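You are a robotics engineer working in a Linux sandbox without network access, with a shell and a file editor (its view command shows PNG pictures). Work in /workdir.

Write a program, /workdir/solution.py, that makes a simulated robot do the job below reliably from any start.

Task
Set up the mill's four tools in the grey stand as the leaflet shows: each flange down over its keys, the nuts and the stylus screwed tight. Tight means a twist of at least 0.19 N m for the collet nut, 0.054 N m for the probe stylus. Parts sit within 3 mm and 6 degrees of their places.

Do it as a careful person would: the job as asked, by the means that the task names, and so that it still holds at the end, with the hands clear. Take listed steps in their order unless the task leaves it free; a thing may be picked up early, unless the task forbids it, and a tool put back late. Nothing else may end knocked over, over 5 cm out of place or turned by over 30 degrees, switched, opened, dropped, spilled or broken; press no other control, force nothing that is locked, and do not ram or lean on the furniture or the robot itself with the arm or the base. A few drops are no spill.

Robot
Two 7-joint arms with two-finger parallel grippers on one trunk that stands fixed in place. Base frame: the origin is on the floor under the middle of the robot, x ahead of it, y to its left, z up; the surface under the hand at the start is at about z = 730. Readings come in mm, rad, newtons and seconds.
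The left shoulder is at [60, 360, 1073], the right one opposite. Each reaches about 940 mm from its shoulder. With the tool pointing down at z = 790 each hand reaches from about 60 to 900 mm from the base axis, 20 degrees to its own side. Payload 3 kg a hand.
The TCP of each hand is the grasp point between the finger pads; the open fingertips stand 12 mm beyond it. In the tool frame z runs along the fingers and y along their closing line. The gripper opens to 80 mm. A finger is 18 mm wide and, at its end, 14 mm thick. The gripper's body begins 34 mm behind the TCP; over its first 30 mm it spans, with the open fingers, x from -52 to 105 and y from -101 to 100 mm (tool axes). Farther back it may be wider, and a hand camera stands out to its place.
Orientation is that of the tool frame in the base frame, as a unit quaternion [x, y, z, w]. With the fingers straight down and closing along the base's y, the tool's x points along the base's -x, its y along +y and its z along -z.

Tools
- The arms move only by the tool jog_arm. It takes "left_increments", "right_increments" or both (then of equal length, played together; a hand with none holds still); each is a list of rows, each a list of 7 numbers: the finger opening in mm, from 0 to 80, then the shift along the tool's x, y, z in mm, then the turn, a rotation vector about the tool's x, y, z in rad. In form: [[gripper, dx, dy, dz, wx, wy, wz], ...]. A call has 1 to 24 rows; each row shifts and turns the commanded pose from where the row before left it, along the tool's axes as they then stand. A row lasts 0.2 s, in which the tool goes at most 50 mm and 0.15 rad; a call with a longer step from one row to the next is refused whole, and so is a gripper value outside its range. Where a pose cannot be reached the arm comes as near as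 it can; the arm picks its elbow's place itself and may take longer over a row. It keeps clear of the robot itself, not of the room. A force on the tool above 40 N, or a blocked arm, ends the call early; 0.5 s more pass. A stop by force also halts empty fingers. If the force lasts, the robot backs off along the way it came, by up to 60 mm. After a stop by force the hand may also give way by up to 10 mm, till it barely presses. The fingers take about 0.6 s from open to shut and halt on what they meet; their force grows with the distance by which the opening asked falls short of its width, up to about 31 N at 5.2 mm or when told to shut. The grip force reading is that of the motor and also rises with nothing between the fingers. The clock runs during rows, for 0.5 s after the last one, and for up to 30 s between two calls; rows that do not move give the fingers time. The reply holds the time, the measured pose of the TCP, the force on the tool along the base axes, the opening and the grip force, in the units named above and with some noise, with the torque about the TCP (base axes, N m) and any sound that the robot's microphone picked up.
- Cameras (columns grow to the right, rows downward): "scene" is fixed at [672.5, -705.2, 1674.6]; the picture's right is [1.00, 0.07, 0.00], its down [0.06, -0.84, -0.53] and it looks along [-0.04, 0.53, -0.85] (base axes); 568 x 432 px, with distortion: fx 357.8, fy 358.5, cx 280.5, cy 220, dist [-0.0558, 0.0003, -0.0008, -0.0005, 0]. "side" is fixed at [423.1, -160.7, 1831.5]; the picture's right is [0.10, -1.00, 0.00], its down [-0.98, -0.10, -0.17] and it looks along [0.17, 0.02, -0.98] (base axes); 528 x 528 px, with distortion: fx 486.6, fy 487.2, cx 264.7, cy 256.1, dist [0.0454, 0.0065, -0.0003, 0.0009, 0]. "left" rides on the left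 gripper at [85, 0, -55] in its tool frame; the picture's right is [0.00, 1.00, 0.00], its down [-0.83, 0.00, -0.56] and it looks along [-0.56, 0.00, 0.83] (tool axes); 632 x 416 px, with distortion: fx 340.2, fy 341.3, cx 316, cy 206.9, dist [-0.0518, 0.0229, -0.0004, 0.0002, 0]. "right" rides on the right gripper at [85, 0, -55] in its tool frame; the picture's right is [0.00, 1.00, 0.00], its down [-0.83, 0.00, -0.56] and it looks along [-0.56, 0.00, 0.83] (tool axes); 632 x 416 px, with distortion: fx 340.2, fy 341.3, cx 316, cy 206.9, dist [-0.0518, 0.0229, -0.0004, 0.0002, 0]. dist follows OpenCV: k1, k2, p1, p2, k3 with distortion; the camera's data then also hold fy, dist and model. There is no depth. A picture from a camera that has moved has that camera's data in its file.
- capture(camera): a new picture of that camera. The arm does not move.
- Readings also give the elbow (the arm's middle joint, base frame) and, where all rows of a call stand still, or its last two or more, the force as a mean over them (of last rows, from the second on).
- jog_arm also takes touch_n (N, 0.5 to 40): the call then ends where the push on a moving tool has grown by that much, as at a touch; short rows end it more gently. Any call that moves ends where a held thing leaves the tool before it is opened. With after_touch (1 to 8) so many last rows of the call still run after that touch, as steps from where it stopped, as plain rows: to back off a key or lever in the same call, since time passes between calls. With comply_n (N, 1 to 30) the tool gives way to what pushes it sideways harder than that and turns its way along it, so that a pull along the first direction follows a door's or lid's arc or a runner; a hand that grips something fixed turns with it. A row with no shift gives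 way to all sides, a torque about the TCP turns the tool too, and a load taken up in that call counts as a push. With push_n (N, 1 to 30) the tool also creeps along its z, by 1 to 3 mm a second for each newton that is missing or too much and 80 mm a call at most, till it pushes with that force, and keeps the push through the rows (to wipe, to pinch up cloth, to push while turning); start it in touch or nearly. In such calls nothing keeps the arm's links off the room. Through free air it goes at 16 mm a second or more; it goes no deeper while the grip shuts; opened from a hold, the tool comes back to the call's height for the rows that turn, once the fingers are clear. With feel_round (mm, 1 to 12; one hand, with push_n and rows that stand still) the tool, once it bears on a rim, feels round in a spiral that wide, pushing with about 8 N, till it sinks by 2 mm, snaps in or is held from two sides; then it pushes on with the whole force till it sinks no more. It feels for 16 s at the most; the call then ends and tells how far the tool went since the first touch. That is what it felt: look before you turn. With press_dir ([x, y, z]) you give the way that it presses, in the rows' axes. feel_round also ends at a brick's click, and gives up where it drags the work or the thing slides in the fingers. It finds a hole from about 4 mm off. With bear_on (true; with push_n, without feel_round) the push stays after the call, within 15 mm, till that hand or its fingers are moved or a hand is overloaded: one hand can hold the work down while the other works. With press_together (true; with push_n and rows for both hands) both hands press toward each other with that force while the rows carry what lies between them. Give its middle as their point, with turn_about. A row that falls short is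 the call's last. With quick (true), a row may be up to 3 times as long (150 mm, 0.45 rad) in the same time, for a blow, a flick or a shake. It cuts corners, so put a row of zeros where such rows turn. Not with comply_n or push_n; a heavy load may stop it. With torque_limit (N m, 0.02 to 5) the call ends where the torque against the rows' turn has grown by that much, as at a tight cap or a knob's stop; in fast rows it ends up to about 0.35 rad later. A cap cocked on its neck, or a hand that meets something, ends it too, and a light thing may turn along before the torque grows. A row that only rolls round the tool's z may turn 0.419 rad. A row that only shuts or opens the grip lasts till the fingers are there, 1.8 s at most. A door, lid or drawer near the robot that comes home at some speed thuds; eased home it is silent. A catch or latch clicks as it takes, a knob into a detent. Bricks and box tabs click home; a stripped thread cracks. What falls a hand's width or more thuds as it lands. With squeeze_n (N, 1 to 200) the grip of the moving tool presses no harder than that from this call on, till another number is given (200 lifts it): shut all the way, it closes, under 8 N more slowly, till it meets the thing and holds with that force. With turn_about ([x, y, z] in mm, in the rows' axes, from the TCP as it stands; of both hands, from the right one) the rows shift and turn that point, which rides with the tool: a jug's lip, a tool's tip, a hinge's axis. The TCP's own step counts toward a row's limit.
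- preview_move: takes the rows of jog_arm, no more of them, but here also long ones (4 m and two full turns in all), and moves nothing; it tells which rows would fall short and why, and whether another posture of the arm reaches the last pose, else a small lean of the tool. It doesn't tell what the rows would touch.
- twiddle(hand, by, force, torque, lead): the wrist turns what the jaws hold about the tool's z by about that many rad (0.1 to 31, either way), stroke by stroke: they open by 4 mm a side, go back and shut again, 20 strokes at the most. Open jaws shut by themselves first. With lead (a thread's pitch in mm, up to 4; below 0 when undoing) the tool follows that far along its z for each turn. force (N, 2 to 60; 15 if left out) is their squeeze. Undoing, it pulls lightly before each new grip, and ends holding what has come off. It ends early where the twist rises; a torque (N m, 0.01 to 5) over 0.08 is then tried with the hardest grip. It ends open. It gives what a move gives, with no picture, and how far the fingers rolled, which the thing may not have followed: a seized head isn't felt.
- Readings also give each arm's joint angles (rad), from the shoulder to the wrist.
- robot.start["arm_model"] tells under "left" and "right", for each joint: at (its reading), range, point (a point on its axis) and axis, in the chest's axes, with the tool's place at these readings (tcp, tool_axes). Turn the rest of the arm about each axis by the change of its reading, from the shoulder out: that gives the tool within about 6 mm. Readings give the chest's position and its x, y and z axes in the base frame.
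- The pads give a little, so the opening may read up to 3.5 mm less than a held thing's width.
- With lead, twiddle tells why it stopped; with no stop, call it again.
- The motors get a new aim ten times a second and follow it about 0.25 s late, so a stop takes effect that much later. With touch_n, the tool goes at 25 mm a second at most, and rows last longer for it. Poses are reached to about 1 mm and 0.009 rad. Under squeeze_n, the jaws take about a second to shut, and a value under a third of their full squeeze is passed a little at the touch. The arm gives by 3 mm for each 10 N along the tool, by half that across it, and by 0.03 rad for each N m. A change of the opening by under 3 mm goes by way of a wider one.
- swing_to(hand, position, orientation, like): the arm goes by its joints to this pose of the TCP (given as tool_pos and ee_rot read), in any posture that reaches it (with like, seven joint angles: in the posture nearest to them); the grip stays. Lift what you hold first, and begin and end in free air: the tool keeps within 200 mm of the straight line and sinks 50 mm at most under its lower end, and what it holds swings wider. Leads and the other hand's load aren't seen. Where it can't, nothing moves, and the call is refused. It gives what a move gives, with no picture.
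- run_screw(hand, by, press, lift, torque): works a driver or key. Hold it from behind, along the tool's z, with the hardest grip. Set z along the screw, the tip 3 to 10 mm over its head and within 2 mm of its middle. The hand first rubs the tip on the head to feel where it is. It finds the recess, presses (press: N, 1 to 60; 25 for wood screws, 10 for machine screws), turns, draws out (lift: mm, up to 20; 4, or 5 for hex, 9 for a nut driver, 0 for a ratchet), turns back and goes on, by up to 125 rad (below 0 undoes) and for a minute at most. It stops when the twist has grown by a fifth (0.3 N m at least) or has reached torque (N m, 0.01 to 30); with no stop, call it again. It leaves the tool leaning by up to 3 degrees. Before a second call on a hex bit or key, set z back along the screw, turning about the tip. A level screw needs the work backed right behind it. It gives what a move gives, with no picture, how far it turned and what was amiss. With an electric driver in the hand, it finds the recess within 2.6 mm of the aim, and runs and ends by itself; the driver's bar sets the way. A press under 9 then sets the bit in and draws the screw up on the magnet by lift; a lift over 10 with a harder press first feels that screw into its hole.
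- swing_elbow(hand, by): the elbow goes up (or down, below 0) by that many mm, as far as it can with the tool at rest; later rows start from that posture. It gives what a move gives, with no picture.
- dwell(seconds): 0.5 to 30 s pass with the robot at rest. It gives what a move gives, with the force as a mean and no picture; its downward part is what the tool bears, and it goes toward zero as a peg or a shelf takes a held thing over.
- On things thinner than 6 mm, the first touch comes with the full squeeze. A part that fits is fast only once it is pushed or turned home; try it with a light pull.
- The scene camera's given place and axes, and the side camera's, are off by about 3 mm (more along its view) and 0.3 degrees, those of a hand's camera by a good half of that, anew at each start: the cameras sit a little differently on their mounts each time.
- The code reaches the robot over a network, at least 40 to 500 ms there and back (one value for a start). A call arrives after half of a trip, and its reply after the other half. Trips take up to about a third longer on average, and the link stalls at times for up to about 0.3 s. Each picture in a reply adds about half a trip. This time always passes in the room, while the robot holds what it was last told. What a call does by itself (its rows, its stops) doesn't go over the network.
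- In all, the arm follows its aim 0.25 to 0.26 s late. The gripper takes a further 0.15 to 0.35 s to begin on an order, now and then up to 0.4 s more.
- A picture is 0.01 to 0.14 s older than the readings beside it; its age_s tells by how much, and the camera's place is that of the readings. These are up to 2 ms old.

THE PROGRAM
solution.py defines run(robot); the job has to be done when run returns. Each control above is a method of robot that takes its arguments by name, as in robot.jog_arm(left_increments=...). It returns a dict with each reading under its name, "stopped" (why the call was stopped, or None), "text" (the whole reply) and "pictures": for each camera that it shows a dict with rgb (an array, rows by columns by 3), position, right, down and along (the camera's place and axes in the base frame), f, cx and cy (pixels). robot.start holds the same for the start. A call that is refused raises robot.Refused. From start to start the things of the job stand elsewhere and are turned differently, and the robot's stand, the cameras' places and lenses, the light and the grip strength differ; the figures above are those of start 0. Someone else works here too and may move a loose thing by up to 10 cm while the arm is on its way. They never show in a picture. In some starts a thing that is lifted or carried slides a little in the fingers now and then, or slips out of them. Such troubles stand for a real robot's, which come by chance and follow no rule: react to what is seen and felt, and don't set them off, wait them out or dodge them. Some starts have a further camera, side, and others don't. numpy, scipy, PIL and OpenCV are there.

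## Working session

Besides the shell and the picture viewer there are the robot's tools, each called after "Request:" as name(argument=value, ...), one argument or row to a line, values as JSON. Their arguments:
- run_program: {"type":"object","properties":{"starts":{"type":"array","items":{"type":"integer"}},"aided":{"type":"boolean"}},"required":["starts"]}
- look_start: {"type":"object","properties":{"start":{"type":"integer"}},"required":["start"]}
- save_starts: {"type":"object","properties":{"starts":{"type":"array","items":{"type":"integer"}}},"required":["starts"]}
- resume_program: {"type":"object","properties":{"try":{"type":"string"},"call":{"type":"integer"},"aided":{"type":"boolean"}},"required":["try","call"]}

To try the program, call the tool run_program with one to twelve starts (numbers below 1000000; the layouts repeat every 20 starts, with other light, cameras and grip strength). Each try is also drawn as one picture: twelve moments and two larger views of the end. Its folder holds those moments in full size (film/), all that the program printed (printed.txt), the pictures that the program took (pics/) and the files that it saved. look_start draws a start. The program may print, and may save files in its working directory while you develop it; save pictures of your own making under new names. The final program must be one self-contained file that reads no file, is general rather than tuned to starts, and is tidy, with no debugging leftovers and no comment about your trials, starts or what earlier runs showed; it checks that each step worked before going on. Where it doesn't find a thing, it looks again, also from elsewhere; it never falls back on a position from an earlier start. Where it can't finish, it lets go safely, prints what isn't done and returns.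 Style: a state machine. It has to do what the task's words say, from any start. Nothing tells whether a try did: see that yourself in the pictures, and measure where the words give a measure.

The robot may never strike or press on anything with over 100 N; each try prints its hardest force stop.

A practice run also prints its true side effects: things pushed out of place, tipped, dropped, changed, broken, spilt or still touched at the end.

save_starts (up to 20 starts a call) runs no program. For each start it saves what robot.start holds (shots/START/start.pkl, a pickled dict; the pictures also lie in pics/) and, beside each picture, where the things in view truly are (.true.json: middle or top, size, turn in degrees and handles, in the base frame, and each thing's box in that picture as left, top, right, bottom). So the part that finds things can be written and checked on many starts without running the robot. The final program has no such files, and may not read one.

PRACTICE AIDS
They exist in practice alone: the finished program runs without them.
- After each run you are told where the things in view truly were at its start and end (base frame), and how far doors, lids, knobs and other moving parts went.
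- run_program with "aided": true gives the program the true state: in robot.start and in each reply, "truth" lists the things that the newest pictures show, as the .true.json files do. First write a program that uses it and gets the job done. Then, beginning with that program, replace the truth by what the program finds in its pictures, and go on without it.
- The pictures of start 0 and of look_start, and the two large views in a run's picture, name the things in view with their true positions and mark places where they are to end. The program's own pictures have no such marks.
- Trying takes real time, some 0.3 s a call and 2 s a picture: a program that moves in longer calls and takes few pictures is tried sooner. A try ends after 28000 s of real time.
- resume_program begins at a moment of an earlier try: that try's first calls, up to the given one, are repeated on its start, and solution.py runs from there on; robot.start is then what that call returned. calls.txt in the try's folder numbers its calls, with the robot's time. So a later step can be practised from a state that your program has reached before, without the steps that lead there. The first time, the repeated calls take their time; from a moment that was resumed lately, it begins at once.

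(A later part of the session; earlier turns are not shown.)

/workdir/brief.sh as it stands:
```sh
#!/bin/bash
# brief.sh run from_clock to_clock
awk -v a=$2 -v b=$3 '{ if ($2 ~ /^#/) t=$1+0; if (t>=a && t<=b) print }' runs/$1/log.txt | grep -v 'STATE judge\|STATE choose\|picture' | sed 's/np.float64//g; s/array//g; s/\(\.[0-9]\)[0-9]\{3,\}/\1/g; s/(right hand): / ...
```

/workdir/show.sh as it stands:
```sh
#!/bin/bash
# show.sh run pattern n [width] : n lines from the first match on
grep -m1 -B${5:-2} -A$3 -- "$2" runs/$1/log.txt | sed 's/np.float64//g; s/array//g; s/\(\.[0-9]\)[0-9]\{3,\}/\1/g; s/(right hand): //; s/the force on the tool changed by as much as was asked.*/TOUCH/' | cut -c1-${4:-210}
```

Request:
run_program(
  starts=[40,41,42,43,44,45,46,47,48,49],
)

```text
start 40: the program ran to its end; ended at 1152 s after 619 calls; force stops 0; side effects: none; picture: runs/022_start40/film.png
truly, at the start (base frame, mm): collet chuck middle [559.0, 173.0, 808.0], turned -65.0 degrees; large collet middle [547.0, -512.0, 763.0], turned -90.0 degrees; end mill middle [667.0, -446.0, 771.0], turned -90.0 degrees; collet chuck middle [559.0, 91.0, 808.0], turned -125.0 degrees; medium collet middle [547.0, -570.0, 763.0], turned -90.0 degrees; chamfer mill middle [667.0, -490.0, 769.0], turned -90.0 degrees; collet chuck middle [641.0, 91.0, 808.0], turned -30.0 degrees; small collet middle [547.0, -454.0, 763.0], turned -90.0 degrees; twist drill middle [667.0, -534.0, 774.0], turned -90.0 degrees; touch probe middle [641.0, 173.0, 818.0], turned -75.0 degrees; collet nut middle [602.0, -449.0, 766.0], turned -93.0 degrees; collet nut middle [596.0, -516.0, 766.0], turned -90.0 degrees; collet nut middle [607.0, -576.0, 766.0], turned -90.0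 degrees; probe stylus middle [667.0, -578.0, 771.0], turned -90.0 degrees; toe strap middle [581.0, 433.0, 737.0], turned 3.0 degrees; setting block middle [730.0, 418.0, 748.0], turned 0.0 degrees
truly, at the end (base frame, mm): collet chuck middle [670.0, -231.0, 808.0], turned -91.0 degrees; large collet middle [670.0, -67.0, 878.0], turned -114.0 degrees; end mill middle [670.0, -67.0, 897.0], turned 166.0 degrees; collet chuck middle [670.0, -149.0, 808.0], turned -90.0 degrees; medium collet middle [670.0, -149.0, 878.0], turned -105.0 degrees; chamfer mill middle [670.0, -149.0, 895.0], turned -118.0 degrees; collet chuck middle [670.0, -67.0, 808.0], turned -91.0 degrees; small collet middle [670.0, -232.0, 878.0], turned -116.0 degrees; twist drill middle [670.0, -232.0, 900.0], turned -115.0 degrees; touch probe middle [670.0, -313.0, 818.0], turned -91.0 degrees; collet nut middle [670.0, -67.0, 885.0], turned -77.0 degrees; collet nut middle [670.0, -149.0, 884.0], turned 0.0 degrees; collet nut middle [670.0, -231.0, 884.0], turned -114.0 degrees; probe stylus middle [670.0, -313.0, 919.0], turned -80.0 degrees; toe strap middle [581.0, 505.0, 737.0], turned -2.0 degrees; toe strap middle [581.0, 433.0, 737.0], turned 3.0 degrees
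clock 1152.0 calls 619 pictures 66

start 41: the program ran to its end; ended at 1358 s after 802 calls; force stops 0; side effects: none; picture: runs/022_start41/film.png
truly, at the start (base frame, mm): collet chuck middle [559.0, 173.0, 808.0], turned -65.0 degrees; large collet middle [547.0, -512.0, 763.0], turned -90.0 degrees; end mill middle [667.0, -446.0, 771.0], turned -90.0 degrees; collet chuck middle [559.0, 91.0, 808.0], turned -125.0 degrees; medium collet middle [547.0, -570.0, 763.0], turned -90.0 degrees; chamfer mill middle [667.0, -490.0, 769.0], turned -90.0 degrees; collet chuck middle [641.0, 91.0, 808.0], turned -30.0 degrees; small collet middle [547.0, -454.0, 763.0], turned -90.0 degrees; twist drill middle [667.0, -534.0, 774.0], turned -90.0 degrees; touch probe middle [641.0, 173.0, 818.0], turned -75.0 degrees; collet nut middle [597.0, -453.0, 766.0], turned -90.0 degrees; collet nut middle [607.0, -512.0, 766.0], turned -90.0 degrees; collet nut middle [622.0, -581.0, 766.0], turned -86.0 degrees; probe stylus middle [667.0, -578.0, 771.0], turned -90.0 degrees; toe strap middle [581.0, 433.0, 737.0], turned 3.0 degrees; setting block middle [730.0, 418.0, 748.0], turned 0.0 degrees
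truly, at the end (base frame, mm): collet chuck middle [670.0, -231.0, 808.0], turned -91.0 degrees; large collet middle [670.0, -67.0, 878.0], turned -122.0 degrees; end mill middle [670.0, -67.0, 897.0], turned -121.0 degrees; collet chuck middle [670.0, -149.0, 808.0], turned -91.0 degrees; medium collet middle [670.0, -149.0, 878.0], turned -107.0 degrees; chamfer mill middle [670.0, -149.0, 895.0], turned -122.0 degrees; collet chuck middle [670.0, -67.0, 808.0], turned -91.0 degrees; small collet middle [670.0, -231.0, 878.0], turned -114.0 degrees; twist drill middle [670.0, -231.0, 900.0], turned -114.0 degrees; touch probe middle [670.0, -312.0, 818.0], turned -91.0 degrees; collet nut middle [670.0, -67.0, 884.0], turned -102.0 degrees; collet nut middle [670.0, -149.0, 885.0], turned 129.0 degrees; collet nut middle [670.0, -231.0, 884.0], turned 145.0 degrees; probe stylus middle [670.0, -312.0, 919.0], turned -90.0 degrees; toe strap middle [581.0, 505.0, 737.0], turned -2.0 degrees; toe strap middle [581.0, 433.0, 737.0], turned 3.0 degrees
Trouble in carry (chuck): it slipped out of the fingers
Trouble in carry (nut): it slipped out of the fingers
clock 1358.1 calls 802 pictures 94

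start 42: the program ran to its end; ended at 1449 s after 699 calls; force stops 0; side effects: none; picture: runs/022_start42/film.png
truly, at the start (base frame, mm): collet chuck middle [559.0, 173.0, 808.0], turned -65.0 degrees; large collet middle [547.0, -512.0, 763.0], turned -90.0 degrees; end mill middle [667.0, -446.0, 771.0], turned -90.0 degrees; collet chuck middle [559.0, 91.0, 808.0], turned -125.0 degrees; medium collet middle [547.0, -570.0, 763.0], turned -90.0 degrees; chamfer mill middle [667.0, -490.0, 769.0], turned -90.0 degrees; collet chuck middle [641.0, 91.0, 808.0], turned -30.0 degrees; small collet middle [547.0, -454.0, 763.0], turned -90.0 degrees; twist drill middle [667.0, -534.0, 774.0], turned -90.0 degrees; touch probe middle [641.0, 173.0, 818.0], turned -75.0 degrees; collet nut middle [617.0, -449.0, 766.0], turned -92.0 degrees; collet nut middle [619.0, -512.0, 766.0], turned -84.0 degrees; collet nut middle [616.0, -582.0, 766.0], turned -94.0 degrees; probe stylus middle [667.0, -578.0, 771.0], turned -90.0 degrees; setting block middle [730.0, 418.0, 748.0], turned 0.0 degrees; knurled nut middle [730.0, 463.0, 752.0], turned -90.0 degrees
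truly, at the end (base frame, mm): collet chuck middle [670.0, -230.0, 808.0], turned -91.0 degrees; large collet middle [670.0, -68.0, 878.0], turned -109.0 degrees; end mill middle [670.0, -68.0, 897.0], turned -121.0 degrees; collet chuck middle [670.0, -149.0, 808.0], turned -90.0 degrees; medium collet middle [670.0, -149.0, 878.0], turned -107.0 degrees; chamfer mill middle [670.0, -149.0, 895.0], turned -92.0 degrees; collet chuck middle [670.0, -67.0, 808.0], turned -91.0 degrees; small collet middle [670.0, -230.0, 878.0], turned -116.0 degrees; twist drill middle [670.0, -230.0, 900.0], turned -113.0 degrees; touch probe middle [670.0, -312.0, 818.0], turned -91.0 degrees; collet nut middle [670.0, -67.0, 885.0], turned -87.0 degrees; collet nut middle [670.0, -149.0, 885.0], turned 41.0 degrees; collet nut middle [670.0, -230.0, 884.0], turned 137.0 degrees; probe stylus middle [670.0, -312.0, 919.0], turned -81.0 degrees; leaflet middle [944.0, -162.0, 863.0], turned -93.0 degrees; toe strap middle [581.0, 505.0, 737.0], turned -2.0 degrees
Trouble in carry (chamfer mill): it slipped out of the fingers
Trouble in carry (stylus): it slipped out of the fingers
clock 1449.0 calls 699 pictures 82

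start 43: the program ran to its end; ended at 1164 s after 617 calls; force stops 0; side effects: none; picture: runs/022_start43/film.png
truly, at the start (base frame, mm): collet chuck middle [559.0, 173.0, 808.0], turned -65.0 degrees; large collet middle [547.0, -512.0, 763.0], turned -90.0 degrees; end mill middle [667.0, -446.0, 771.0], turned -90.0 degrees; collet chuck middle [559.0, 91.0, 808.0], turned -125.0 degrees; medium collet middle [547.0, -570.0, 763.0], turned -90.0 degrees; chamfer mill middle [667.0, -490.0, 769.0], turned -90.0 degrees; collet chuck middle [641.0, 91.0, 808.0], turned -30.0 degrees; small collet middle [547.0, -454.0, 763.0], turned -90.0 degrees; twist drill middle [667.0, -534.0, 774.0], turned -90.0 degrees; touch probe middle [641.0, 173.0, 818.0], turned -75.0 degrees; collet nut middle [604.0, -443.0, 766.0], turned -92.0 degrees; collet nut middle [616.0, -509.0, 766.0], turned -88.0 degrees; collet nut middle [610.0, -569.0, 766.0], turned -93.0 degrees; probe stylus middle [667.0, -578.0, 771.0], turned -90.0 degrees; toe strap middle [581.0, 433.0, 737.0], turned 3.0 degrees; setting block middle [730.0, 418.0, 748.0], turned 0.0 degrees
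truly, at the end (base frame, mm): collet chuck middle [670.0, -231.0, 808.0], turned -91.0 degrees; large collet middle [670.0, -67.0, 878.0], turned -116.0 degrees; end mill middle [670.0, -67.0, 897.0], turned -122.0 degrees; collet chuck middle [670.0, -148.0, 808.0], turned -90.0 degrees; medium collet middle [670.0, -148.0, 878.0], turned -107.0 degrees; chamfer mill middle [670.0, -148.0, 895.0], turned -115.0 degrees; collet chuck middle [670.0, -66.0, 808.0], turned -91.0 degrees; small collet middle [670.0, -231.0, 878.0], turned -115.0 degrees; twist drill middle [670.0, -231.0, 900.0], turned -114.0 degrees; touch probe middle [670.0, -312.0, 818.0], turned -91.0 degrees; collet nut middle [670.0, -66.0, 884.0], turned -95.0 degrees; collet nut middle [670.0, -148.0, 885.0], turned 16.0 degrees; collet nut middle [670.0, -231.0, 884.0], turned -109.0 degrees; probe stylus middle [670.0, -312.0, 919.0], turned -90.0 degrees; toe strap middle [581.0, 505.0, 737.0], turned -2.0 degrees; toe strap middle [581.0, 433.0, 737.0], turned 3.0 degrees
clock 1164.2 calls 617 pictures 66

start 44: the program ran to its end; ended at 1242 s after 648 calls; force stops 0; side effects: none; picture: runs/022_start44/film.png
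truly, at the start (base frame, mm): collet chuck middle [559.0, 173.0, 808.0], turned -65.0 degrees; large collet middle [547.0, -512.0, 763.0], turned -90.0 degrees; end mill middle [667.0, -446.0, 771.0], turned -90.0 degrees; collet chuck middle [559.0, 91.0, 808.0], turned -125.0 degrees; medium collet middle [547.0, -570.0, 763.0], turned -90.0 degrees; chamfer mill middle [667.0, -490.0, 769.0], turned -90.0 degrees; collet chuck middle [641.0, 91.0, 808.0], turned -30.0 degrees; small collet middle [547.0, -454.0, 763.0], turned -90.0 degrees; twist drill middle [667.0, -534.0, 774.0], turned -90.0 degrees; touch probe middle [641.0, 173.0, 818.0], turned -75.0 degrees; collet nut middle [607.0, -448.0, 766.0], turned -90.0 degrees; collet nut middle [607.0, -512.0, 766.0], turned -90.0 degrees; collet nut middle [600.0, -570.0, 766.0], turned -91.0 degrees; probe stylus middle [667.0, -578.0, 771.0], turned -90.0 degrees; toe strap middle [581.0, 433.0, 737.0], turned 3.0 degrees
truly, at the end (base frame, mm): collet chuck middle [670.0, -230.0, 808.0], turned -91.0 degrees; large collet middle [670.0, -66.0, 878.0], turned -112.0 degrees; end mill middle [670.0, -66.0, 897.0], turned -122.0 degrees; collet chuck middle [670.0, -148.0, 808.0], turned -91.0 degrees; medium collet middle [670.0, -148.0, 878.0], turned -106.0 degrees; chamfer mill middle [670.0, -148.0, 895.0], turned -119.0 degrees; collet chuck middle [670.0, -66.0, 808.0], turned -91.0 degrees; small collet middle [670.0, -230.0, 878.0], turned -116.0 degrees; twist drill middle [670.0, -230.0, 900.0], turned -115.0 degrees; touch probe middle [670.0, -312.0, 818.0], turned -91.0 degrees; collet nut middle [670.0, -66.0, 885.0], turned -88.0 degrees; collet nut middle [670.0, -148.0, 885.0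], turned 9.0 degrees; collet nut middle [670.0, -230.0, 884.0], turned -112.0 degrees; probe stylus middle [670.0, -312.0, 919.0], turned -105.0 degrees; toe strap middle [581.0, 505.0, 737.0], turned -2.0 degrees; toe strap middle [581.0, 433.0, 737.0], turned 3.0 degrees
clock 1241.7 calls 648 pictures 68

start 45: the program ran to its end; ended at 1115 s after 643 calls; force stops 0; side effects: none; picture: runs/022_start45/film.png
truly, at the start (base frame, mm): collet chuck middle [559.0, 173.0, 808.0], turned -65.0 degrees; large collet middle [547.0, -512.0, 763.0], turned -90.0 degrees; end mill middle [667.0, -446.0, 771.0], turned -90.0 degrees; collet chuck middle [559.0, 91.0, 808.0], turned -125.0 degrees; medium collet middle [547.0, -570.0, 763.0], turned -90.0 degrees; chamfer mill middle [667.0, -490.0, 769.0], turned -90.0 degrees; collet chuck middle [641.0, 91.0, 808.0], turned -30.0 degrees; small collet middle [547.0, -454.0, 763.0], turned -90.0 degrees; twist drill middle [667.0, -534.0, 774.0], turned -90.0 degrees; touch probe middle [641.0, 173.0, 818.0], turned -75.0 degrees; collet nut middle [611.0, -448.0, 766.0], turned -90.0 degrees; collet nut middle [613.0, -515.0, 766.0], turned -87.0 degrees; collet nut middle [607.0, -576.0, 766.0], turned -90.0 degrees; probe stylus middle [667.0, -578.0, 771.0], turned -90.0 degrees; setting block middle [730.0, 418.0, 748.0], turned 0.0 degrees; toe strap middle [581.0, 433.0, 737.0], turned 3.0 degrees
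truly, at the end (base frame, mm): collet chuck middle [670.0, -231.0, 808.0], turned -91.0 degrees; large collet middle [670.0, -67.0, 878.0], turned -113.0 degrees; end mill middle [670.0, -66.0, 897.0], turned -121.0 degrees; collet chuck middle [670.0, -149.0, 808.0], turned -91.0 degrees; medium collet middle [670.0, -149.0, 878.0], turned -112.0 degrees; chamfer mill middle [670.0, -149.0, 895.0], turned -125.0 degrees; collet chuck middle [670.0, -67.0, 808.0], turned -91.0 degrees; small collet middle [670.0, -231.0, 878.0], turned -115.0 degrees; twist drill middle [670.0, -231.0, 900.0], turned -115.0 degrees; touch probe middle [670.0, -313.0, 818.0], turned -91.0 degrees; collet nut middle [670.0, -67.0, 885.0], turned -74.0 degrees; collet nut middle [670.0, -149.0, 885.0], turned 16.0 degrees; collet nut middle [670.0, -231.0, 884.0], turned -114.0 degrees; probe stylus middle [670.0, -313.0, 919.0], turned -104.0 degrees; toe strap middle [581.0, 505.0, 737.0], turned -2.0 degrees; leaflet middle [960.0, -155.0, 863.0], turned -79.0 degrees
clock 1115.0 calls 643 pictures 75

start 46: the program ran to its end; ended at 1216 s after 679 calls; force stops 0; side effects: none; picture: runs/022_start46/film.png
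truly, at the start (base frame, mm): collet chuck middle [559.0, 173.0, 808.0], turned -65.0 degrees; large collet middle [547.0, -512.0, 763.0], turned -90.0 degrees; end mill middle [667.0, -446.0, 771.0], turned -90.0 degrees; collet chuck middle [559.0, 91.0, 808.0], turned -125.0 degrees; medium collet middle [547.0, -570.0, 763.0], turned -90.0 degrees; chamfer mill middle [667.0, -490.0, 769.0], turned -90.0 degrees; collet chuck middle [641.0, 91.0, 808.0], turned -30.0 degrees; small collet middle [547.0, -454.0, 763.0], turned -90.0 degrees; twist drill middle [667.0, -534.0, 774.0], turned -90.0 degrees; touch probe middle [641.0, 173.0, 818.0], turned -75.0 degrees; collet nut middle [605.0, -442.0, 766.0], turned -85.0 degrees; collet nut middle [608.0, -510.0, 766.0], turned -86.0 degrees; collet nut middle [614.0, -581.0, 766.0], turned -91.0 degrees; probe stylus middle [667.0, -578.0, 771.0], turned -90.0 degrees; toe strap middle [581.0, 433.0, 737.0], turned 3.0 degrees; setting block middle [730.0, 418.0, 748.0], turned 0.0 degrees
truly, at the end (base frame, mm): collet chuck middle [670.0, -230.0, 808.0], turned -91.0 degrees; large collet middle [670.0, -67.0, 878.0], turned -111.0 degrees; end mill middle [670.0, -67.0, 897.0], turned -125.0 degrees; collet chuck middle [670.0, -149.0, 808.0], turned -90.0 degrees; medium collet middle [670.0, -149.0, 878.0], turned -106.0 degrees; chamfer mill middle [670.0, -149.0, 895.0], turned 54.0 degrees; collet chuck middle [670.0, -67.0, 808.0], turned -91.0 degrees; small collet middle [670.0, -230.0, 878.0], turned -115.0 degrees; twist drill middle [670.0, -230.0, 900.0], turned -115.0 degrees; touch probe middle [670.0, -313.0, 818.0], turned -91.0 degrees; collet nut middle [670.0, -67.0, 885.0],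 turned -80.0 degrees; collet nut middle [670.0, -149.0, 884.0], turned 24.0 degrees; collet nut middle [670.0, -230.0, 884.0], turned 156.0 degrees; probe stylus middle [670.0, -313.0, 919.0], turned -91.0 degrees; leaflet middle [894.0, -107.0, 863.0], turned -86.0 degrees; toe strap middle [581.0, 505.0, 737.0], turned -2.0 degrees
Trouble in carry (chamfer mill): it slipped out of the fingers
clock 1216.0 calls 679 pictures 74

start 47: the program ran to its end; ended at 1556 s after 757 calls; force stops 0; side effects: none; picture: runs/022_start47/film.png
truly, at the start (base frame, mm): collet chuck middle [559.0, 173.0, 808.0], turned -65.0 degrees; large collet middle [547.0, -512.0, 763.0], turned -90.0 degrees; end mill middle [667.0, -446.0, 771.0], turned -90.0 degrees; collet chuck middle [559.0, 91.0, 808.0], turned -125.0 degrees; medium collet middle [547.0, -570.0, 763.0], turned -90.0 degrees; chamfer mill middle [667.0, -490.0, 769.0], turned -90.0 degrees; collet chuck middle [641.0, 91.0, 808.0], turned -30.0 degrees; small collet middle [547.0, -454.0, 763.0], turned -90.0 degrees; twist drill middle [667.0, -534.0, 774.0], turned -90.0 degrees; touch probe middle [641.0, 173.0, 818.0], turned -75.0 degrees; collet nut middle [601.0, -446.0, 766.0], turned -89.0 degrees; collet nut middle [601.0, -508.0, 766.0], turned -96.0 degrees; collet nut middle [600.0, -584.0, 766.0], turned -93.0 degrees; probe stylus middle [667.0, -578.0, 771.0], turned -90.0 degrees; toe strap middle [581.0, 433.0, 737.0], turned 3.0 degrees; setting block middle [730.0, 418.0, 748.0], turned 0.0 degrees
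truly, at the end (base frame, mm): collet chuck middle [670.0, -230.0, 808.0], turned -91.0 degrees; large collet middle [670.0, -67.0, 878.0], turned -113.0 degrees; end mill middle [670.0, -67.0, 897.0], turned 93.0 degrees; collet chuck middle [670.0, -148.0, 808.0], turned -90.0 degrees; medium collet middle [670.0, -149.0, 878.0], turned -107.0 degrees; chamfer mill middle [670.0, -148.0, 895.0], turned -118.0 degrees; collet chuck middle [670.0, -67.0, 808.0], turned -91.0 degrees; small collet middle [670.0, -230.0, 878.0], turned -121.0 degrees; twist drill middle [670.0, -230.0, 900.0], turned -136.0 degrees; touch probe middle [670.0, -313.0, 818.0], turned -91.0 degrees; collet nut middle [670.0, -67.0, 885.0], turned -82.0 degrees; collet nut middle [670.0, -148.0, 885.0], turned 1.0 degrees; collet nut middle [670.0, -230.0, 884.0], turned -132.0 degrees; probe stylus middle [670.0, -313.0, 919.0], turned -105.0 degrees; leaflet middle [928.0, -122.0, 863.0], turned -93.0 degrees; toe strap middle [581.0, 505.0, 737.0], turned -2.0 degrees
Trouble in carry (end mill): it slipped out of the fingers
Trouble in grasp (end mill): the fingers met something
Trouble in grasp (end mill): the fingers met something
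Trouble in lift (drill): it slipped out of the fingers
clock 1556.1 calls 757 pictures 89

start 48: the program ran to its end; ended at 1531 s after 666 calls; force stops 1, the hardest at 40 N; side effects: none; picture: runs/022_start48/film.png
truly, at the start (base frame, mm): collet chuck middle [559.0, 173.0, 808.0], turned -65.0 degrees; large collet middle [547.0, -512.0, 763.0], turned -90.0 degrees; end mill middle [667.0, -446.0, 771.0], turned -90.0 degrees; collet chuck middle [559.0, 91.0, 808.0], turned -125.0 degrees; medium collet middle [547.0, -570.0, 763.0], turned -90.0 degrees; chamfer mill middle [667.0, -490.0, 769.0], turned -90.0 degrees; collet chuck middle [641.0, 91.0, 808.0], turned -30.0 degrees; small collet middle [547.0, -454.0, 763.0], turned -90.0 degrees; twist drill middle [667.0, -534.0, 774.0], turned -90.0 degrees; touch probe middle [641.0, 173.0, 818.0], turned -75.0 degrees; collet nut middle [610.0, -445.0, 766.0], turned -90.0 degrees; collet nut middle [602.0, -513.0, 766.0], turned -89.0 degrees; collet nut middle [614.0, -574.0, 766.0], turned -80.0 degrees; probe stylus middle [667.0, -578.0, 771.0], turned -90.0 degrees; toe strap middle [581.0, 433.0, 737.0], turned 3.0 degrees; leaflet middle [946.0, -111.0, 863.0], turned -97.0 degrees
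truly, at the end (base frame, mm): collet chuck middle [670.0, -230.0, 808.0], turned -91.0 degrees; large collet middle [670.0, -66.0, 878.0], turned -117.0 degrees; end mill middle [670.0, -67.0, 897.0], turned -125.0 degrees; collet chuck middle [670.0, -149.0, 808.0], turned -90.0 degrees; medium collet middle [670.0, -149.0, 878.0], turned -106.0 degrees; chamfer mill middle [670.0, -149.0, 895.0], turned -113.0 degrees; collet chuck middle [670.0, -66.0, 808.0], turned -91.0 degrees; small collet middle [670.0, -230.0, 878.0], turned -113.0 degrees; twist drill middle [670.0, -230.0, 900.0], turned -114.0 degrees; touch probe middle [605.0, -100.0, 761.0], turned -5.0 degrees; collet nut middle [670.0, -66.0, 884.0], turned -69.0 degrees; collet nut middle [670.0, -149.0, 884.0], turned 1.0 degrees; collet nut middle [670.0, -230.0, 884.0], turned 174.0 degrees; probe stylus middle [667.0, -578.0, 771.0], turned -90.0 degrees; leaflet middle [946.0, -111.0, 863.0], turned -97.0 degrees; toe strap middle [581.0, 505.0, 737.0], turned -2.0 degrees
Trouble in carry (probe): the arm was stopped (blocked)
Trouble in set_down (probe): it slipped out of the fingers
Trouble in grasp (probe): the fingers did not close on it
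Trouble in grasp (probe): there is no room to grip it
Trouble in grasp (probe): there is no room to grip it
Trouble in grasp (probe): there is no room to grip it
Trouble in grasp (probe): there is no room to grip it
Trouble in grasp (probe): there is no room to grip it
Trouble in grasp (probe): there is no room to grip it
Trouble in grasp (probe): there is no room to grip it
Trouble in grasp (probe): there is no room to grip it
Trouble in grasp (probe): there is no room to grip it
Not done: the probe of pocket 4
Not done: the stylus of pocket 4
clock 1530.6 calls 666 pictures 97

start 49: the program ran to its end; ended at 1575 s after 729 calls; force stops 0; side effects: none; picture: runs/022_start49/film.png
truly, at the start (base frame, mm): collet chuck middle [559.0, 173.0, 808.0], turned -65.0 degrees; large collet middle [547.0, -512.0, 763.0], turned -90.0 degrees; end mill middle [667.0, -446.0, 771.0], turned -90.0 degrees; collet chuck middle [559.0, 91.0, 808.0], turned -125.0 degrees; medium collet middle [547.0, -570.0, 763.0], turned -90.0 degrees; chamfer mill middle [667.0, -490.0, 769.0], turned -90.0 degrees; collet chuck middle [641.0, 91.0, 808.0], turned -30.0 degrees; small collet middle [547.0, -454.0, 763.0], turned -90.0 degrees; twist drill middle [667.0, -534.0, 774.0], turned -90.0 degrees; touch probe middle [641.0, 173.0, 818.0], turned -75.0 degrees; collet nut middle [613.0, -444.0, 766.0], turned -88.0 degrees; collet nut middle [619.0, -511.0, 766.0], turned -93.0 degrees; collet nut middle [607.0, -579.0, 766.0], turned -92.0 degrees; probe stylus middle [667.0, -578.0, 771.0], turned -90.0 degrees
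truly, at the end (base frame, mm): collet chuck middle [670.0, -230.0, 808.0], turned -91.0 degrees; large collet middle [670.0, -68.0, 878.0], turned -120.0 degrees; end mill middle [670.0, -68.0, 897.0], turned -112.0 degrees; collet chuck middle [670.0, -149.0, 808.0], turned -90.0 degrees; medium collet middle [670.0, -149.0, 878.0], turned -57.0 degrees; chamfer mill middle [670.0, -149.0, 895.0], turned -104.0 degrees; collet chuck middle [670.0, -68.0, 808.0], turned -91.0 degrees; small collet middle [670.0, -230.0, 878.0], turned -116.0 degrees; twist drill middle [670.0, -230.0, 900.0], turned -113.0 degrees; touch probe middle [670.0, -313.0, 818.0], turned -91.0 degrees; collet nut middle [670.0, -68.0, 885.0], turned -83.0 degrees; collet nut middle [670.0, -149.0, 885.0], turned 32.0 degrees; collet nut middle [670.0, -230.0, 884.0], turned -123.0 degrees; probe stylus middle [670.0, -313.0, 919.0], turned -153.0 degrees; toe strap middle [581.0, 505.0, 737.0], turned -2.0 degrees; toe strap middle [581.0, 433.0, 737.0], turned 3.0 degrees
Trouble in carry (red collet): it slipped out of the fingers
Trouble in carry (green collet): it slipped out of the fingers
clock 1574.4 calls 729 pictures 84
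```

```bash
cd /workdir && cp -r src src_022 && python story.py 022_ | cut -c1-700; ./show.sh 022_start48 "STATE locate ('probe', 3)" 50 250
```

```text
== runs/022_start40 clock 1149.4
== runs/022_start41 clock 1356.0
  128.2 ('chuck', 2) !!it slipped out of the fingers@145.7 search [563,-114,756] t76 b-78(no truth) G(-62,10,r25) held p10.0 held p10.0 rim17 [671,-232,816](no truth) G(26,0) [671,-231,809](no truth)
  587.4 ('drill', 2) [667,-534,774](no truth) G(20,0) [671,-231,900](no truth)
  797.2 ('nut', 1) !!it slipped out of the fingers@813.3 search [537,-149,742](no truth) G(20,0) screw [670,-149,886](no truth)
== runs/022_start42 clock 1445.9
  435.8 ('chamfer mill', 1) !!it slipped out of the fingers@456.2 search [540,-165,736] t91 b76(no truth) lay(40,15) [521,-231,736] t91 b0(no truth) G(0,-15) [671,-150,895](no truth)
  1239.8 ('stylus', 3) !!it slipped out of the fingers@1262.7 search [533,-315,754](no truth) G(20,0) screw [670,-312,919](no truth)
== runs/022_start43 clock 1161.5
== runs/022_start44 clock 1238.8
== runs/022_start45 clock 1112.8
  418.5 ('drill', 2) [668,-534,774](no truth) G(20,0) [670,-231,899](no truth)
== runs/022_start46 clock 1213.6
  381.2 ('chamfer mill', 1) !!it slipped out of the fingers@399.4 search [506,-169,736] t90 b-152(no truth) G(208,-30) held p59.9 rim5 [670,-149,894](no truth)
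== runs/022_start47 clock 1553.0
  393.1 ('end mill', 0) !!it slipped out of the fingers@413.5 search [519,-79,738] t90 b84(no truth) G(92,-35) !!the fingers met something@466.9 [522,-79,738] t90 b84(no truth) lay(76,30) !!the fingers met something@491.3 search [526,-80,738] t89 b84(no truth) lay(60,30) [523,-223,738] t91 b-1(no truth) G(-1,-15) [670,-67,897](no truth)
  671.2 ('drill', 2) [668,-230,909](no truth) G(20,0) held p0.0 [668,-230,911](no truth) G(10,0) !!it slipped out of the fingers@779.1 [670,-230,900](no truth)
== runs/022_start48 clock 1527.7
  192.7 ('probe', 3) !!the arm was stopped (blocked)@213.9 !!it slipped out of the fingers@218.3 miss search [572,-95,761] t90 b80(no truth) lay(30,15) !!the fingers did not close on it@272.2 miss search [606,-100,761] t90 b85(no truth) !!there is no room to grip it@362.2 [605,-100,761] t90 b85(no truth) !!there is no room to grip it@403.9 [605,-100,761] t90 b85(no truth) !!there is no room to grip it@445.9 [605,-100,761] t90 b85(no truth) !!there is no room to grip it@487.9 [606,-100,761] t90 b85(no truth) !!there is no room to grip it@529.9 [606,-100,761] t90 b85(no truth) !!there is no room to grip it@572.0 [605,-100,761] t90 b85(
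== runs/022_start49 clock 1570.8
  279.7 ('red collet', 0) !!it slipped out of the fingers@300.8 search [507,-65,747](no truth) G(20,0) [671,-67,877](no truth)
  398.6 ('green collet', 1) !!it slipped out of the fingers@419.5 search [596,-161,742] t82 b-12(no truth) lay(164,-50) [508,-307,742] t82 b2(no truth) G(2,-20) held p62.4 [670,-148,877](no truth)
 192.7 #104 STATE judge ('chuck', 2) att 1
 192.7 #104 STATE choose ('chuck', 2) att 1
 192.7 #104 STATE locate ('probe', 3) att 0
    196.3 #105 10  [636.9 170.4 932.7] yaw 55 p -0 F [0.3, -0.1, 0.5] Tz 0.01 op 79.5 j7 -0.131 
    196.3 #106 picture 23
    199.3 #107 10  [637.5 173.3 934.2] yaw -18 p -0 F [-0.8, -0.7, 1.1] Tz 0.05 op 79.5 j7 1.086 
    199.3 #108 picture 24
  SEEN judge 0.53 centre [640.9 173.2 818.1] foot z 735.4 tilt 0.3 bearing 27 slot 105.0 
 199.3 #108 STATE judge ('probe', 3) att 0
 199.3 #108 STATE grasp ('probe', 3) att 1
  GRIP Pose(place=([641.1, 173.4, 876.4]), yaw=(30.0), pitch=(-0.2), roll=(0.0)) op 60.5 merit -0.1 hold Hold(foot=([  0.,   0., 141.]), axis=([-0., -0., -1.]), slot=(75.0)) Landing(yaw=(15.0), last_yaw=(15.0), short=(0.0)) 
    202.4 #110 6  [639.9 171.9 929.9] yaw 30 p -0 F [-0.7, -0.6, -0.1] Tz 0.0 op 60.5 j7 0.276 
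    203.7 #111 3 {'touch_n': 6} [640.1 172.4 915.2] yaw 30 p -0 F [-1.2, 0.4, 0.1] Tz 0.0 op 60.5 j7 0.281 
    204.6 #112 1  [641.  172.7 915.5] yaw 30 p -0 F [0.5, -0.1, -0.3] Tz 0.0 op 60.5 j7 0.279 
    207.5 #113 11 {'touch_n': 6} [641.  173.7 875.6] yaw 30 p -0 F [0.6, 0.8, 0.0] Tz -0.01 op 60.5 j7 0.283 
    209.2 #114 3  [641.1 173.6 875.7] yaw 30 p -0 F [1.1, 0.5, 0.6] Tz 0.03 op 43.6 j7 0.283 
 209.2 #114 STATE lift ('probe', 3) att 1
    213.9 #115 20 {'touch_n': 22} [640.4 173.6 971. ] yaw 30 p -0 F [-0.7, 0.6, -9.5] Tz 0.04 op 43.6 j7 0.272 
 213.9 #115 STATE carry ('probe', 3) att 1
    218.3 #116 19  [ 553.8 -188.6  886.6] yaw 15 p 0 F [-0.8, 1.7, 0.4] Tz 0.0 op 45.7 j7 0.086 ['stopped in row 17 the force on the tool passed its limit at 40 N (the readings are from after th']
  TROUBLE Trouble('the arm was stopped (blocked)')
 218.3 #116 STATE recover ('probe', 3) att 1
 218.3 #116 STATE set_down ('probe', 3) att 2
    221.5 #117 11  [642.3 173.5 978.5] yaw 30 p -0 F [0.2, -0.1, 0.4] Tz -0.06 op 0.0 j7 0.274 
  TROUBLE Dropped('it slipped out of the fingers')
 221.5 #117 STATE recover ('probe', 3) att 2
    222.8 #118 1  [642.5 173.8 978.6] yaw 30 p -0 F [-0.1, 0.5, -0.5] Tz 0.01 op 10.0 j7 0.269 
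    224.0 #119 2  [613.4 146.1 991.6] yaw 30 p -0 F [0.0, 0.0, 0.0] Tz -0.02 op 10.0 j7 0.288 
    226.3 #120 4  [ 613.   145.7 1057.7] yaw 30 p -0 F [-0.4, -0.3, -1.0] Tz 0.01 op 80.2 j7 0.279 
    229.4 #121 0 {'hand': 'right', 'position': [500, -300, 1100], 'orientation': [0, 1, 0, 0], 'like': [0.1, -0.3, 0.1, 2.45, 0.03, 1.0, 0.2]} [ 500.5 -300.5 1100.2] yaw -0 p -0 F [-0.8, -0.1, 0.5] Tz 0.0 op 80.2 j7 0.133 
 229.4 #121 STATE locate ('probe', 3) att 3
    232.7 #122 12  [637.4 174.3 937.3] yaw -3 p 0 F [0.4, -0.6, 0.6] Tz 0.01 op 80.2 j7 0.869 
    232.7 #123 picture 25
    235.8 #124 10  [638.2 172.8 935.6] yaw 70 p 0 F [0.1, -0.1, -1.0] Tz -0.01 op 80.2 j7 -0.361 
    235.8 #125 picture 26
  SEEN search 0.00 centre [640.9 173.2 818.1] foot z 735.4 tilt 0.3 bearing 27 slot 105.0 
 235.8 #125 STATE search ('probe', 3) att 3.5
    240.6 #126 15  [ 600.7 -477.5 1100.6] yaw -0 p -20 F [0.0, -0.3, -0.2] Tz 0.06 op 80.2 j7 -0.182 
    240.6 #127 picture 27
    243.1 #128 7  [ 598.4 -178.3 1101. ] yaw 0 p -20 F [-0.3, -1.3, 0.3] Tz -0.01 op 80.2 j7 0.312 
    243.1 #129 picture 28
    245.8 #130 7  [ 587.5   92.6 1100. ] yaw 0 p -20 F [0.3, 0.4, 0.7] Tz -0.01 op 80.2 j7 0.754 
    245.8 #131 picture 29
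    250.1 #132 15  [ 594.8 -532.8  924.8] yaw 60 p -10 F [0.3, 0.4, -0.6] Tz -0.03 op 80.2 j7 -1.154 
    250.1 #133 picture 30
    253.2 #134 10  [ 583.5 -504.3  924.4] yaw -15 p -10 F [0.5, -0.3, 0.2] Tz 0.01 op 80.2 j7 -0.014 
    253.2 #135 picture 31
  cpu search 13.0
  LEADS None [(0.46, ([572.2, -95. , 761.2]), 90), (0.31, ([ 670.2, -312.8,  817.8]), 0), (0.19, ([573.6, -84.6, 747.1]), 74), (0.11, ([629.5, -59.7, 767.2]), 84), (0.1, ([ 548.1, -118.4,  763.3]), 79)]
  cpu search 13.0
 253.2 #135 STATE follow_lead ('probe', 3) att 6.5
 253.2 #135 STATE locate ('probe', 3) att 6.5
    268.9 #136 10  [570.8 -92.7 833.1] yaw -18 p 0 F [-0.2, -0.4, -0.3] Tz 0.02 op 80.2 j7 0.895 
```

View /workdir/runs/022_start48/film.png

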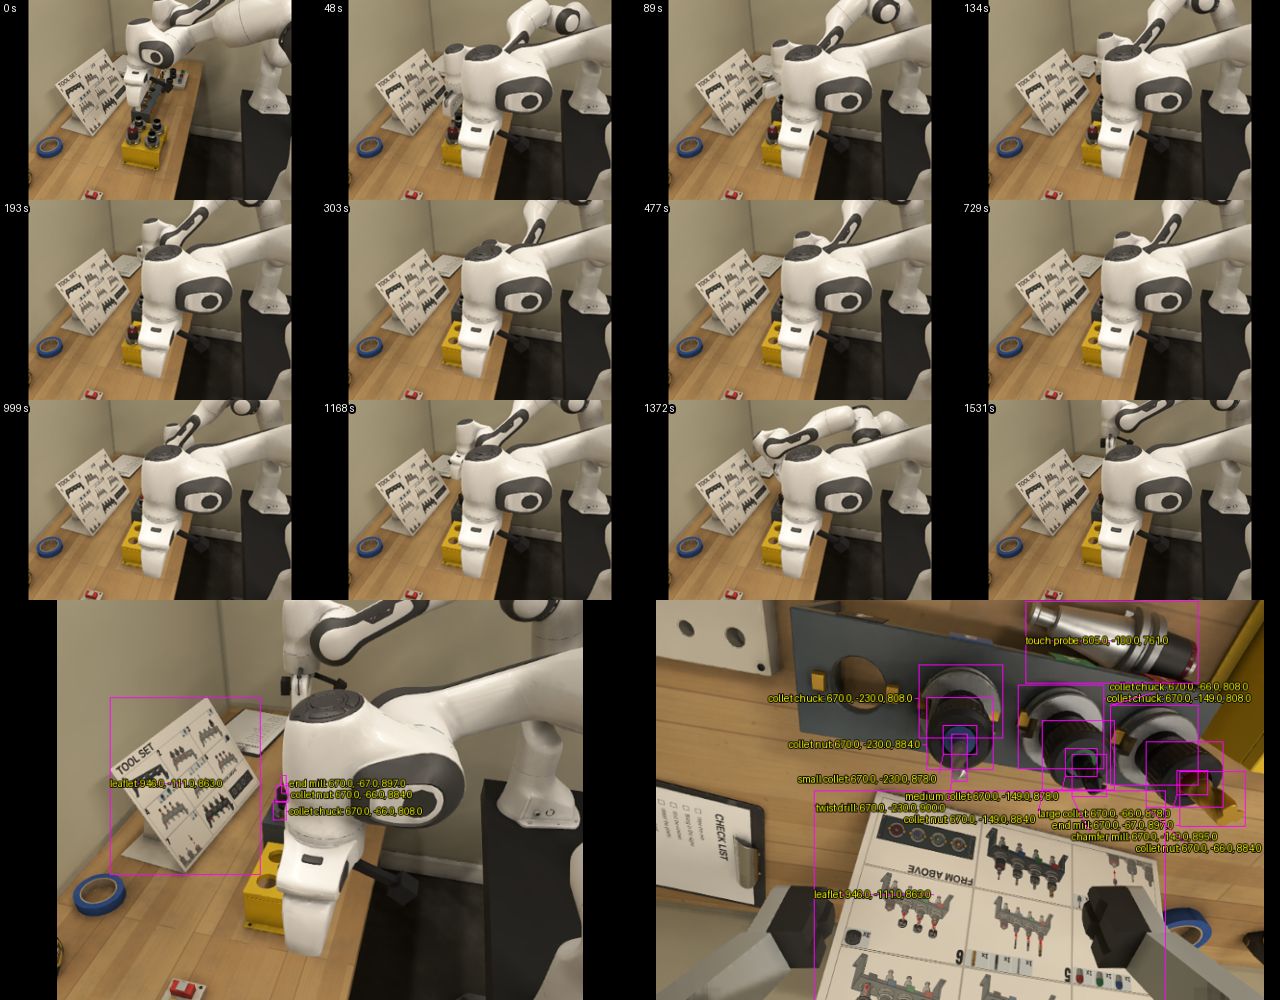

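```bash
cd /workdir && ./brief.sh 022_start48 268 300 250 | head -20; echo; ./brief.sh 022_start41 145 330 200 | grep -v 'entered False' | head -50
```

```text
 SEEN judge 0.50 centre [572.2 -95.3 761.3] foot z 761.3 tilt 90.0 bearing 80 slot None 
 272.2 #139 STATE grasp ('probe', 3) att 7.5
 GRIP Pose(place=([ 557.6, -175.6, 766.1]), yaw=(30.0), pitch=(15.0), roll=0.0) op 80 merit -1.0 hold Hold(foot=([ 1.6, -0. , 4.6]), axis=([-1. , 0. , 0.3]), slot=None) None Pose(place=([ 555.2, -395.2, 766.1]), yaw=(91.2), pitch=15.0, roll=0.0)
 cpu plan_grip 39.8

 145.7 #84 STATE carry ('chuck', 2) att 1
 150.1 #85 18 [ 546.4 -210.2 885.3] yaw -15 p 0 F [0.0, -1.1, -0.2] Tz 0.03 op 0.0 j7 0.574 ['stopped in row 18 the held thing left the tool; the commanded pose is now the measured one']
 TROUBLE Dropped('it slipped out of the fingers')
 150.9 #86 STATE recover ('chuck', 2) att 1
 158.0 #90 0 {'hand': 'right', 'position': [500, -300, 1100], 'orientation': [0, 1, 0, 0], 'like': [0.1, -0.3, 0.1, 2.45, 0.03, 1.0, 0.2]} [ 500.5 -299.7 1099.6] yaw 0 p 0 F [0.2, 0.2, 0.5] Tz 0.0 op 
 158.0 #90 STATE search ('chuck', 2) att 2
 cpu search 13.4
 LEADS None [(0.5, ([ 563.6, -115.9, 755.3]), 75), (0.31, ([ 670.4, -231. , 808.2]), 0), (0.28, ([ 558. , -112.4, 768.6]), 88), (0.18, ([ 558.9, -100.3, 774.7]), 117), (0.18, ([ 560. , -141.2, 780.3])
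 cpu search 13.4
 172.0 #100 STATE follow_lead ('chuck', 2) att 5
 172.0 #100 STATE locate ('chuck', 2) att 5
 SEEN judge 0.42 centre [ 562.8 -114.5 756.4] foot z 738.6 tilt 75.9 bearing -78 slot None 
 192.0 #104 STATE grasp ('chuck', 2) att 6
 GRIP Pose(place=([ 572. , -171. , 775.6]), yaw=(-62.4), pitch=(10.0), roll=(25.0)) op 80 merit -3.3 hold Hold(foot=([ 23. , 0. , 135.2]), axis=([-0.2, 0. , -1. ]), slot=None) Landing(yaw=(-4.4), last
 cpu plan_grip 10.2
 cpu grasp 10.4
 216.1 #110 STATE lift ('chuck', 2) att 6
 225.6 #112 STATE straighten ('chuck', 2) att 6
 HELD [ 23. 0. 135.2] pitch 10.0 foot [ 571.3 -172.5 821.9] centre [ 571.4 -173. 895.1] 
 227.4 #115 STATE carry ('chuck', 2) att 6
 230.2 #116 STATE insert ('chuck', 2) att 6
 233.0 #119 2 {'touch_n': 5} [ 670.1 -231.2 970. ] yaw -5 p 10 F [0.0, -0.5, -10.8] Tz -0.01 op 30.5 j7 0.033 ['stopped in row 2 TOUCH
 234.8 #121 24 {'touch_n': 6} [ 670.4 -231.2 970. ] yaw -5 p 10 F [0.6, -1.2, -8.6] Tz -0.02 op 30.5 j7 0.037 ['stopped in row 3 TOUCH
 HELD [ 23. 0. 135.2] pitch 10.0 foot [ 670.4 -231.6 832.9] centre [ 670.9 -231.4 906.1] 
 237.8 #125 24 {'touch_n': 6} [ 671.9 -230.8 969.8] yaw -5 p 10 F [0.7, -0.2, -7.8] Tz 0.01 op 30.5 j7 0.035 ['stopped in row 4 TOUCH
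 240.6 #128 24 {'touch_n': 6} [ 670.2 -229.8 970.2] yaw -5 p 10 F [0.0, -0.3, -8.8] Tz 0.04 op 30.5 j7 0.042 ['stopped in row 3 TOUCH
 243.4 #131 24 {'touch_n': 6} [ 670.5 -229.8 970.2] yaw -5 p 10 F [0.7, -1.1, -7.3] Tz -0.01 op 30.5 j7 0.044 ['stopped in row 4 TOUCH
 246.1 #134 24 {'touch_n': 6} [ 669.6 -231.4 970.6] yaw -5 p 10 F [-0.5, -0.5, -9.3] Tz 0.01 op 30.5 j7 0.044 ['stopped in row 3 TOUCH
 248.9 #137 24 {'touch_n': 6} [ 669.8 -232.3 970.2] yaw -5 p 10 F [0.9, 0.9, -9.5] Tz -0.02 op 30.5 j7 0.045 ['stopped in row 4 TOUCH
 251.7 #140 24 {'touch_n': 6} [ 670.7 -231.8 970.3] yaw -5 p 10 F [0.8, 1.2, -7.8] Tz -0.01 op 30.5 j7 0.045 ['stopped in row 3 TOUCH
 254.5 #143 24 {'touch_n': 6} [ 673.5 -230.6 969.7] yaw -5 p 10 F [0.5, -0.1, -9.5] Tz -0.01 op 30.5 j7 0.045 ['stopped in row 4 TOUCH
 257.3 #146 24 {'touch_n': 6} [ 672.5 -229.9 970. ] yaw -5 p 10 F [0.3, -0.8, -9.8] Tz -0.02 op 30.5 j7 0.049 ['stopped in row 3 TOUCH
 260.0 #149 24 {'touch_n': 6} [ 671.1 -228.6 970.2] yaw -5 p 10 F [0.0, -1.0, -8.0] Tz 0.02 op 30.5 j7 0.056 ['stopped in row 3 TOUCH
 262.8 #152 24 {'touch_n': 6} [ 669.4 -229.3 970.6] yaw -5 p 10 F [0.6, 0.3, -8.4] Tz 0.0 op 30.5 j7 0.061 ['stopped in row 4 TOUCH
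 265.6 #155 24 {'touch_n': 6} [ 668.6 -229.5 970.8] yaw -5 p 10 F [-1.1, -0.2, -8.0] Tz 0.02 op 30.5 j7 0.063 ['stopped in row 3 TOUCH
 268.4 #158 24 {'touch_n': 6} [ 669. -230.9 970.5] yaw -5 p 10 F [-0.5, 0.3, -9.3] Tz -0.04 op 30.5 j7 0.061 ['stopped in row 3 TOUCH
 271.2 #161 24 {'touch_n': 6} [ 669.1 -232.6 970.8] yaw -5 p 10 F [-0.2, -0.2, -7.5] Tz -0.03 op 30.5 j7 0.061 ['stopped in row 4 TOUCH
 274.0 #164 24 {'touch_n': 6} [ 669.6 -234. 970.5] yaw -5 p 10 F [0.3, 0.6, -8.9] Tz 0.02 op 30.5 j7 0.061 ['stopped in row 4 TOUCH
 276.8 #167 24 {'touch_n': 6} [ 670.9 -233.7 970.5] yaw -5 p 10 F [0.0, -0.1, -7.4] Tz 0.0 op 30.8 j7 0.061 ['stopped in row 3 TOUCH
 279.6 #170 24 {'touch_n': 6} [ 672.7 -232.4 969.8] yaw -5 p 10 F [-0.3, 0.5, -8.0] Tz -0.01 op 30.4 j7 0.063 ['stopped in row 4 TOUCH
 287.4 #174 7 {'touch_n': 6} [ 674.7 -231.7 891.6] yaw -5 p 10 F [-0.3, 0.2, -9.7] Tz -0.02 op 30.4 j7 -0.021 ['stopped in row 2 TOUCH
 entered True [ 674. -231. 824.] height -69.5
 289.6 #176 STATE locate ('chuck', 2) att 6
 SEEN judge 0.60 centre [ 671. -231.6 815.6] foot z 742.4 tilt 0.0 bearing 0 slot 131.0 
 293.6 #180 STATE grasp ('chuck', 2) att 7
 GRIP Pose(place=([ 671. , -231.6, 883.4]), yaw=(26.0), pitch=(0.0), roll=(0.0)) op 48.5 merit -0.0 hold Hold(foot=([ 0., 0., 141.]), axis=([ 0., 0., -1.]), slot=(105.0)) Landing(yaw=(-14.9), last_yaw
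 302.1 #186 STATE lift ('chuck', 2) att 7
 306.3 #187 STATE carry ('chuck', 2) att 7
 308.4 #188 STATE insert ('chuck', 2) att 7
 319.5 #195 4 {'touch_n': 6} [ 669.5 -231. 876.3] yaw -15 p 0 F [-0.4, 0.2, -9.9] Tz 0.0 op 30.3 j7 0.157 ['stopped in row 4 TOUCH
```

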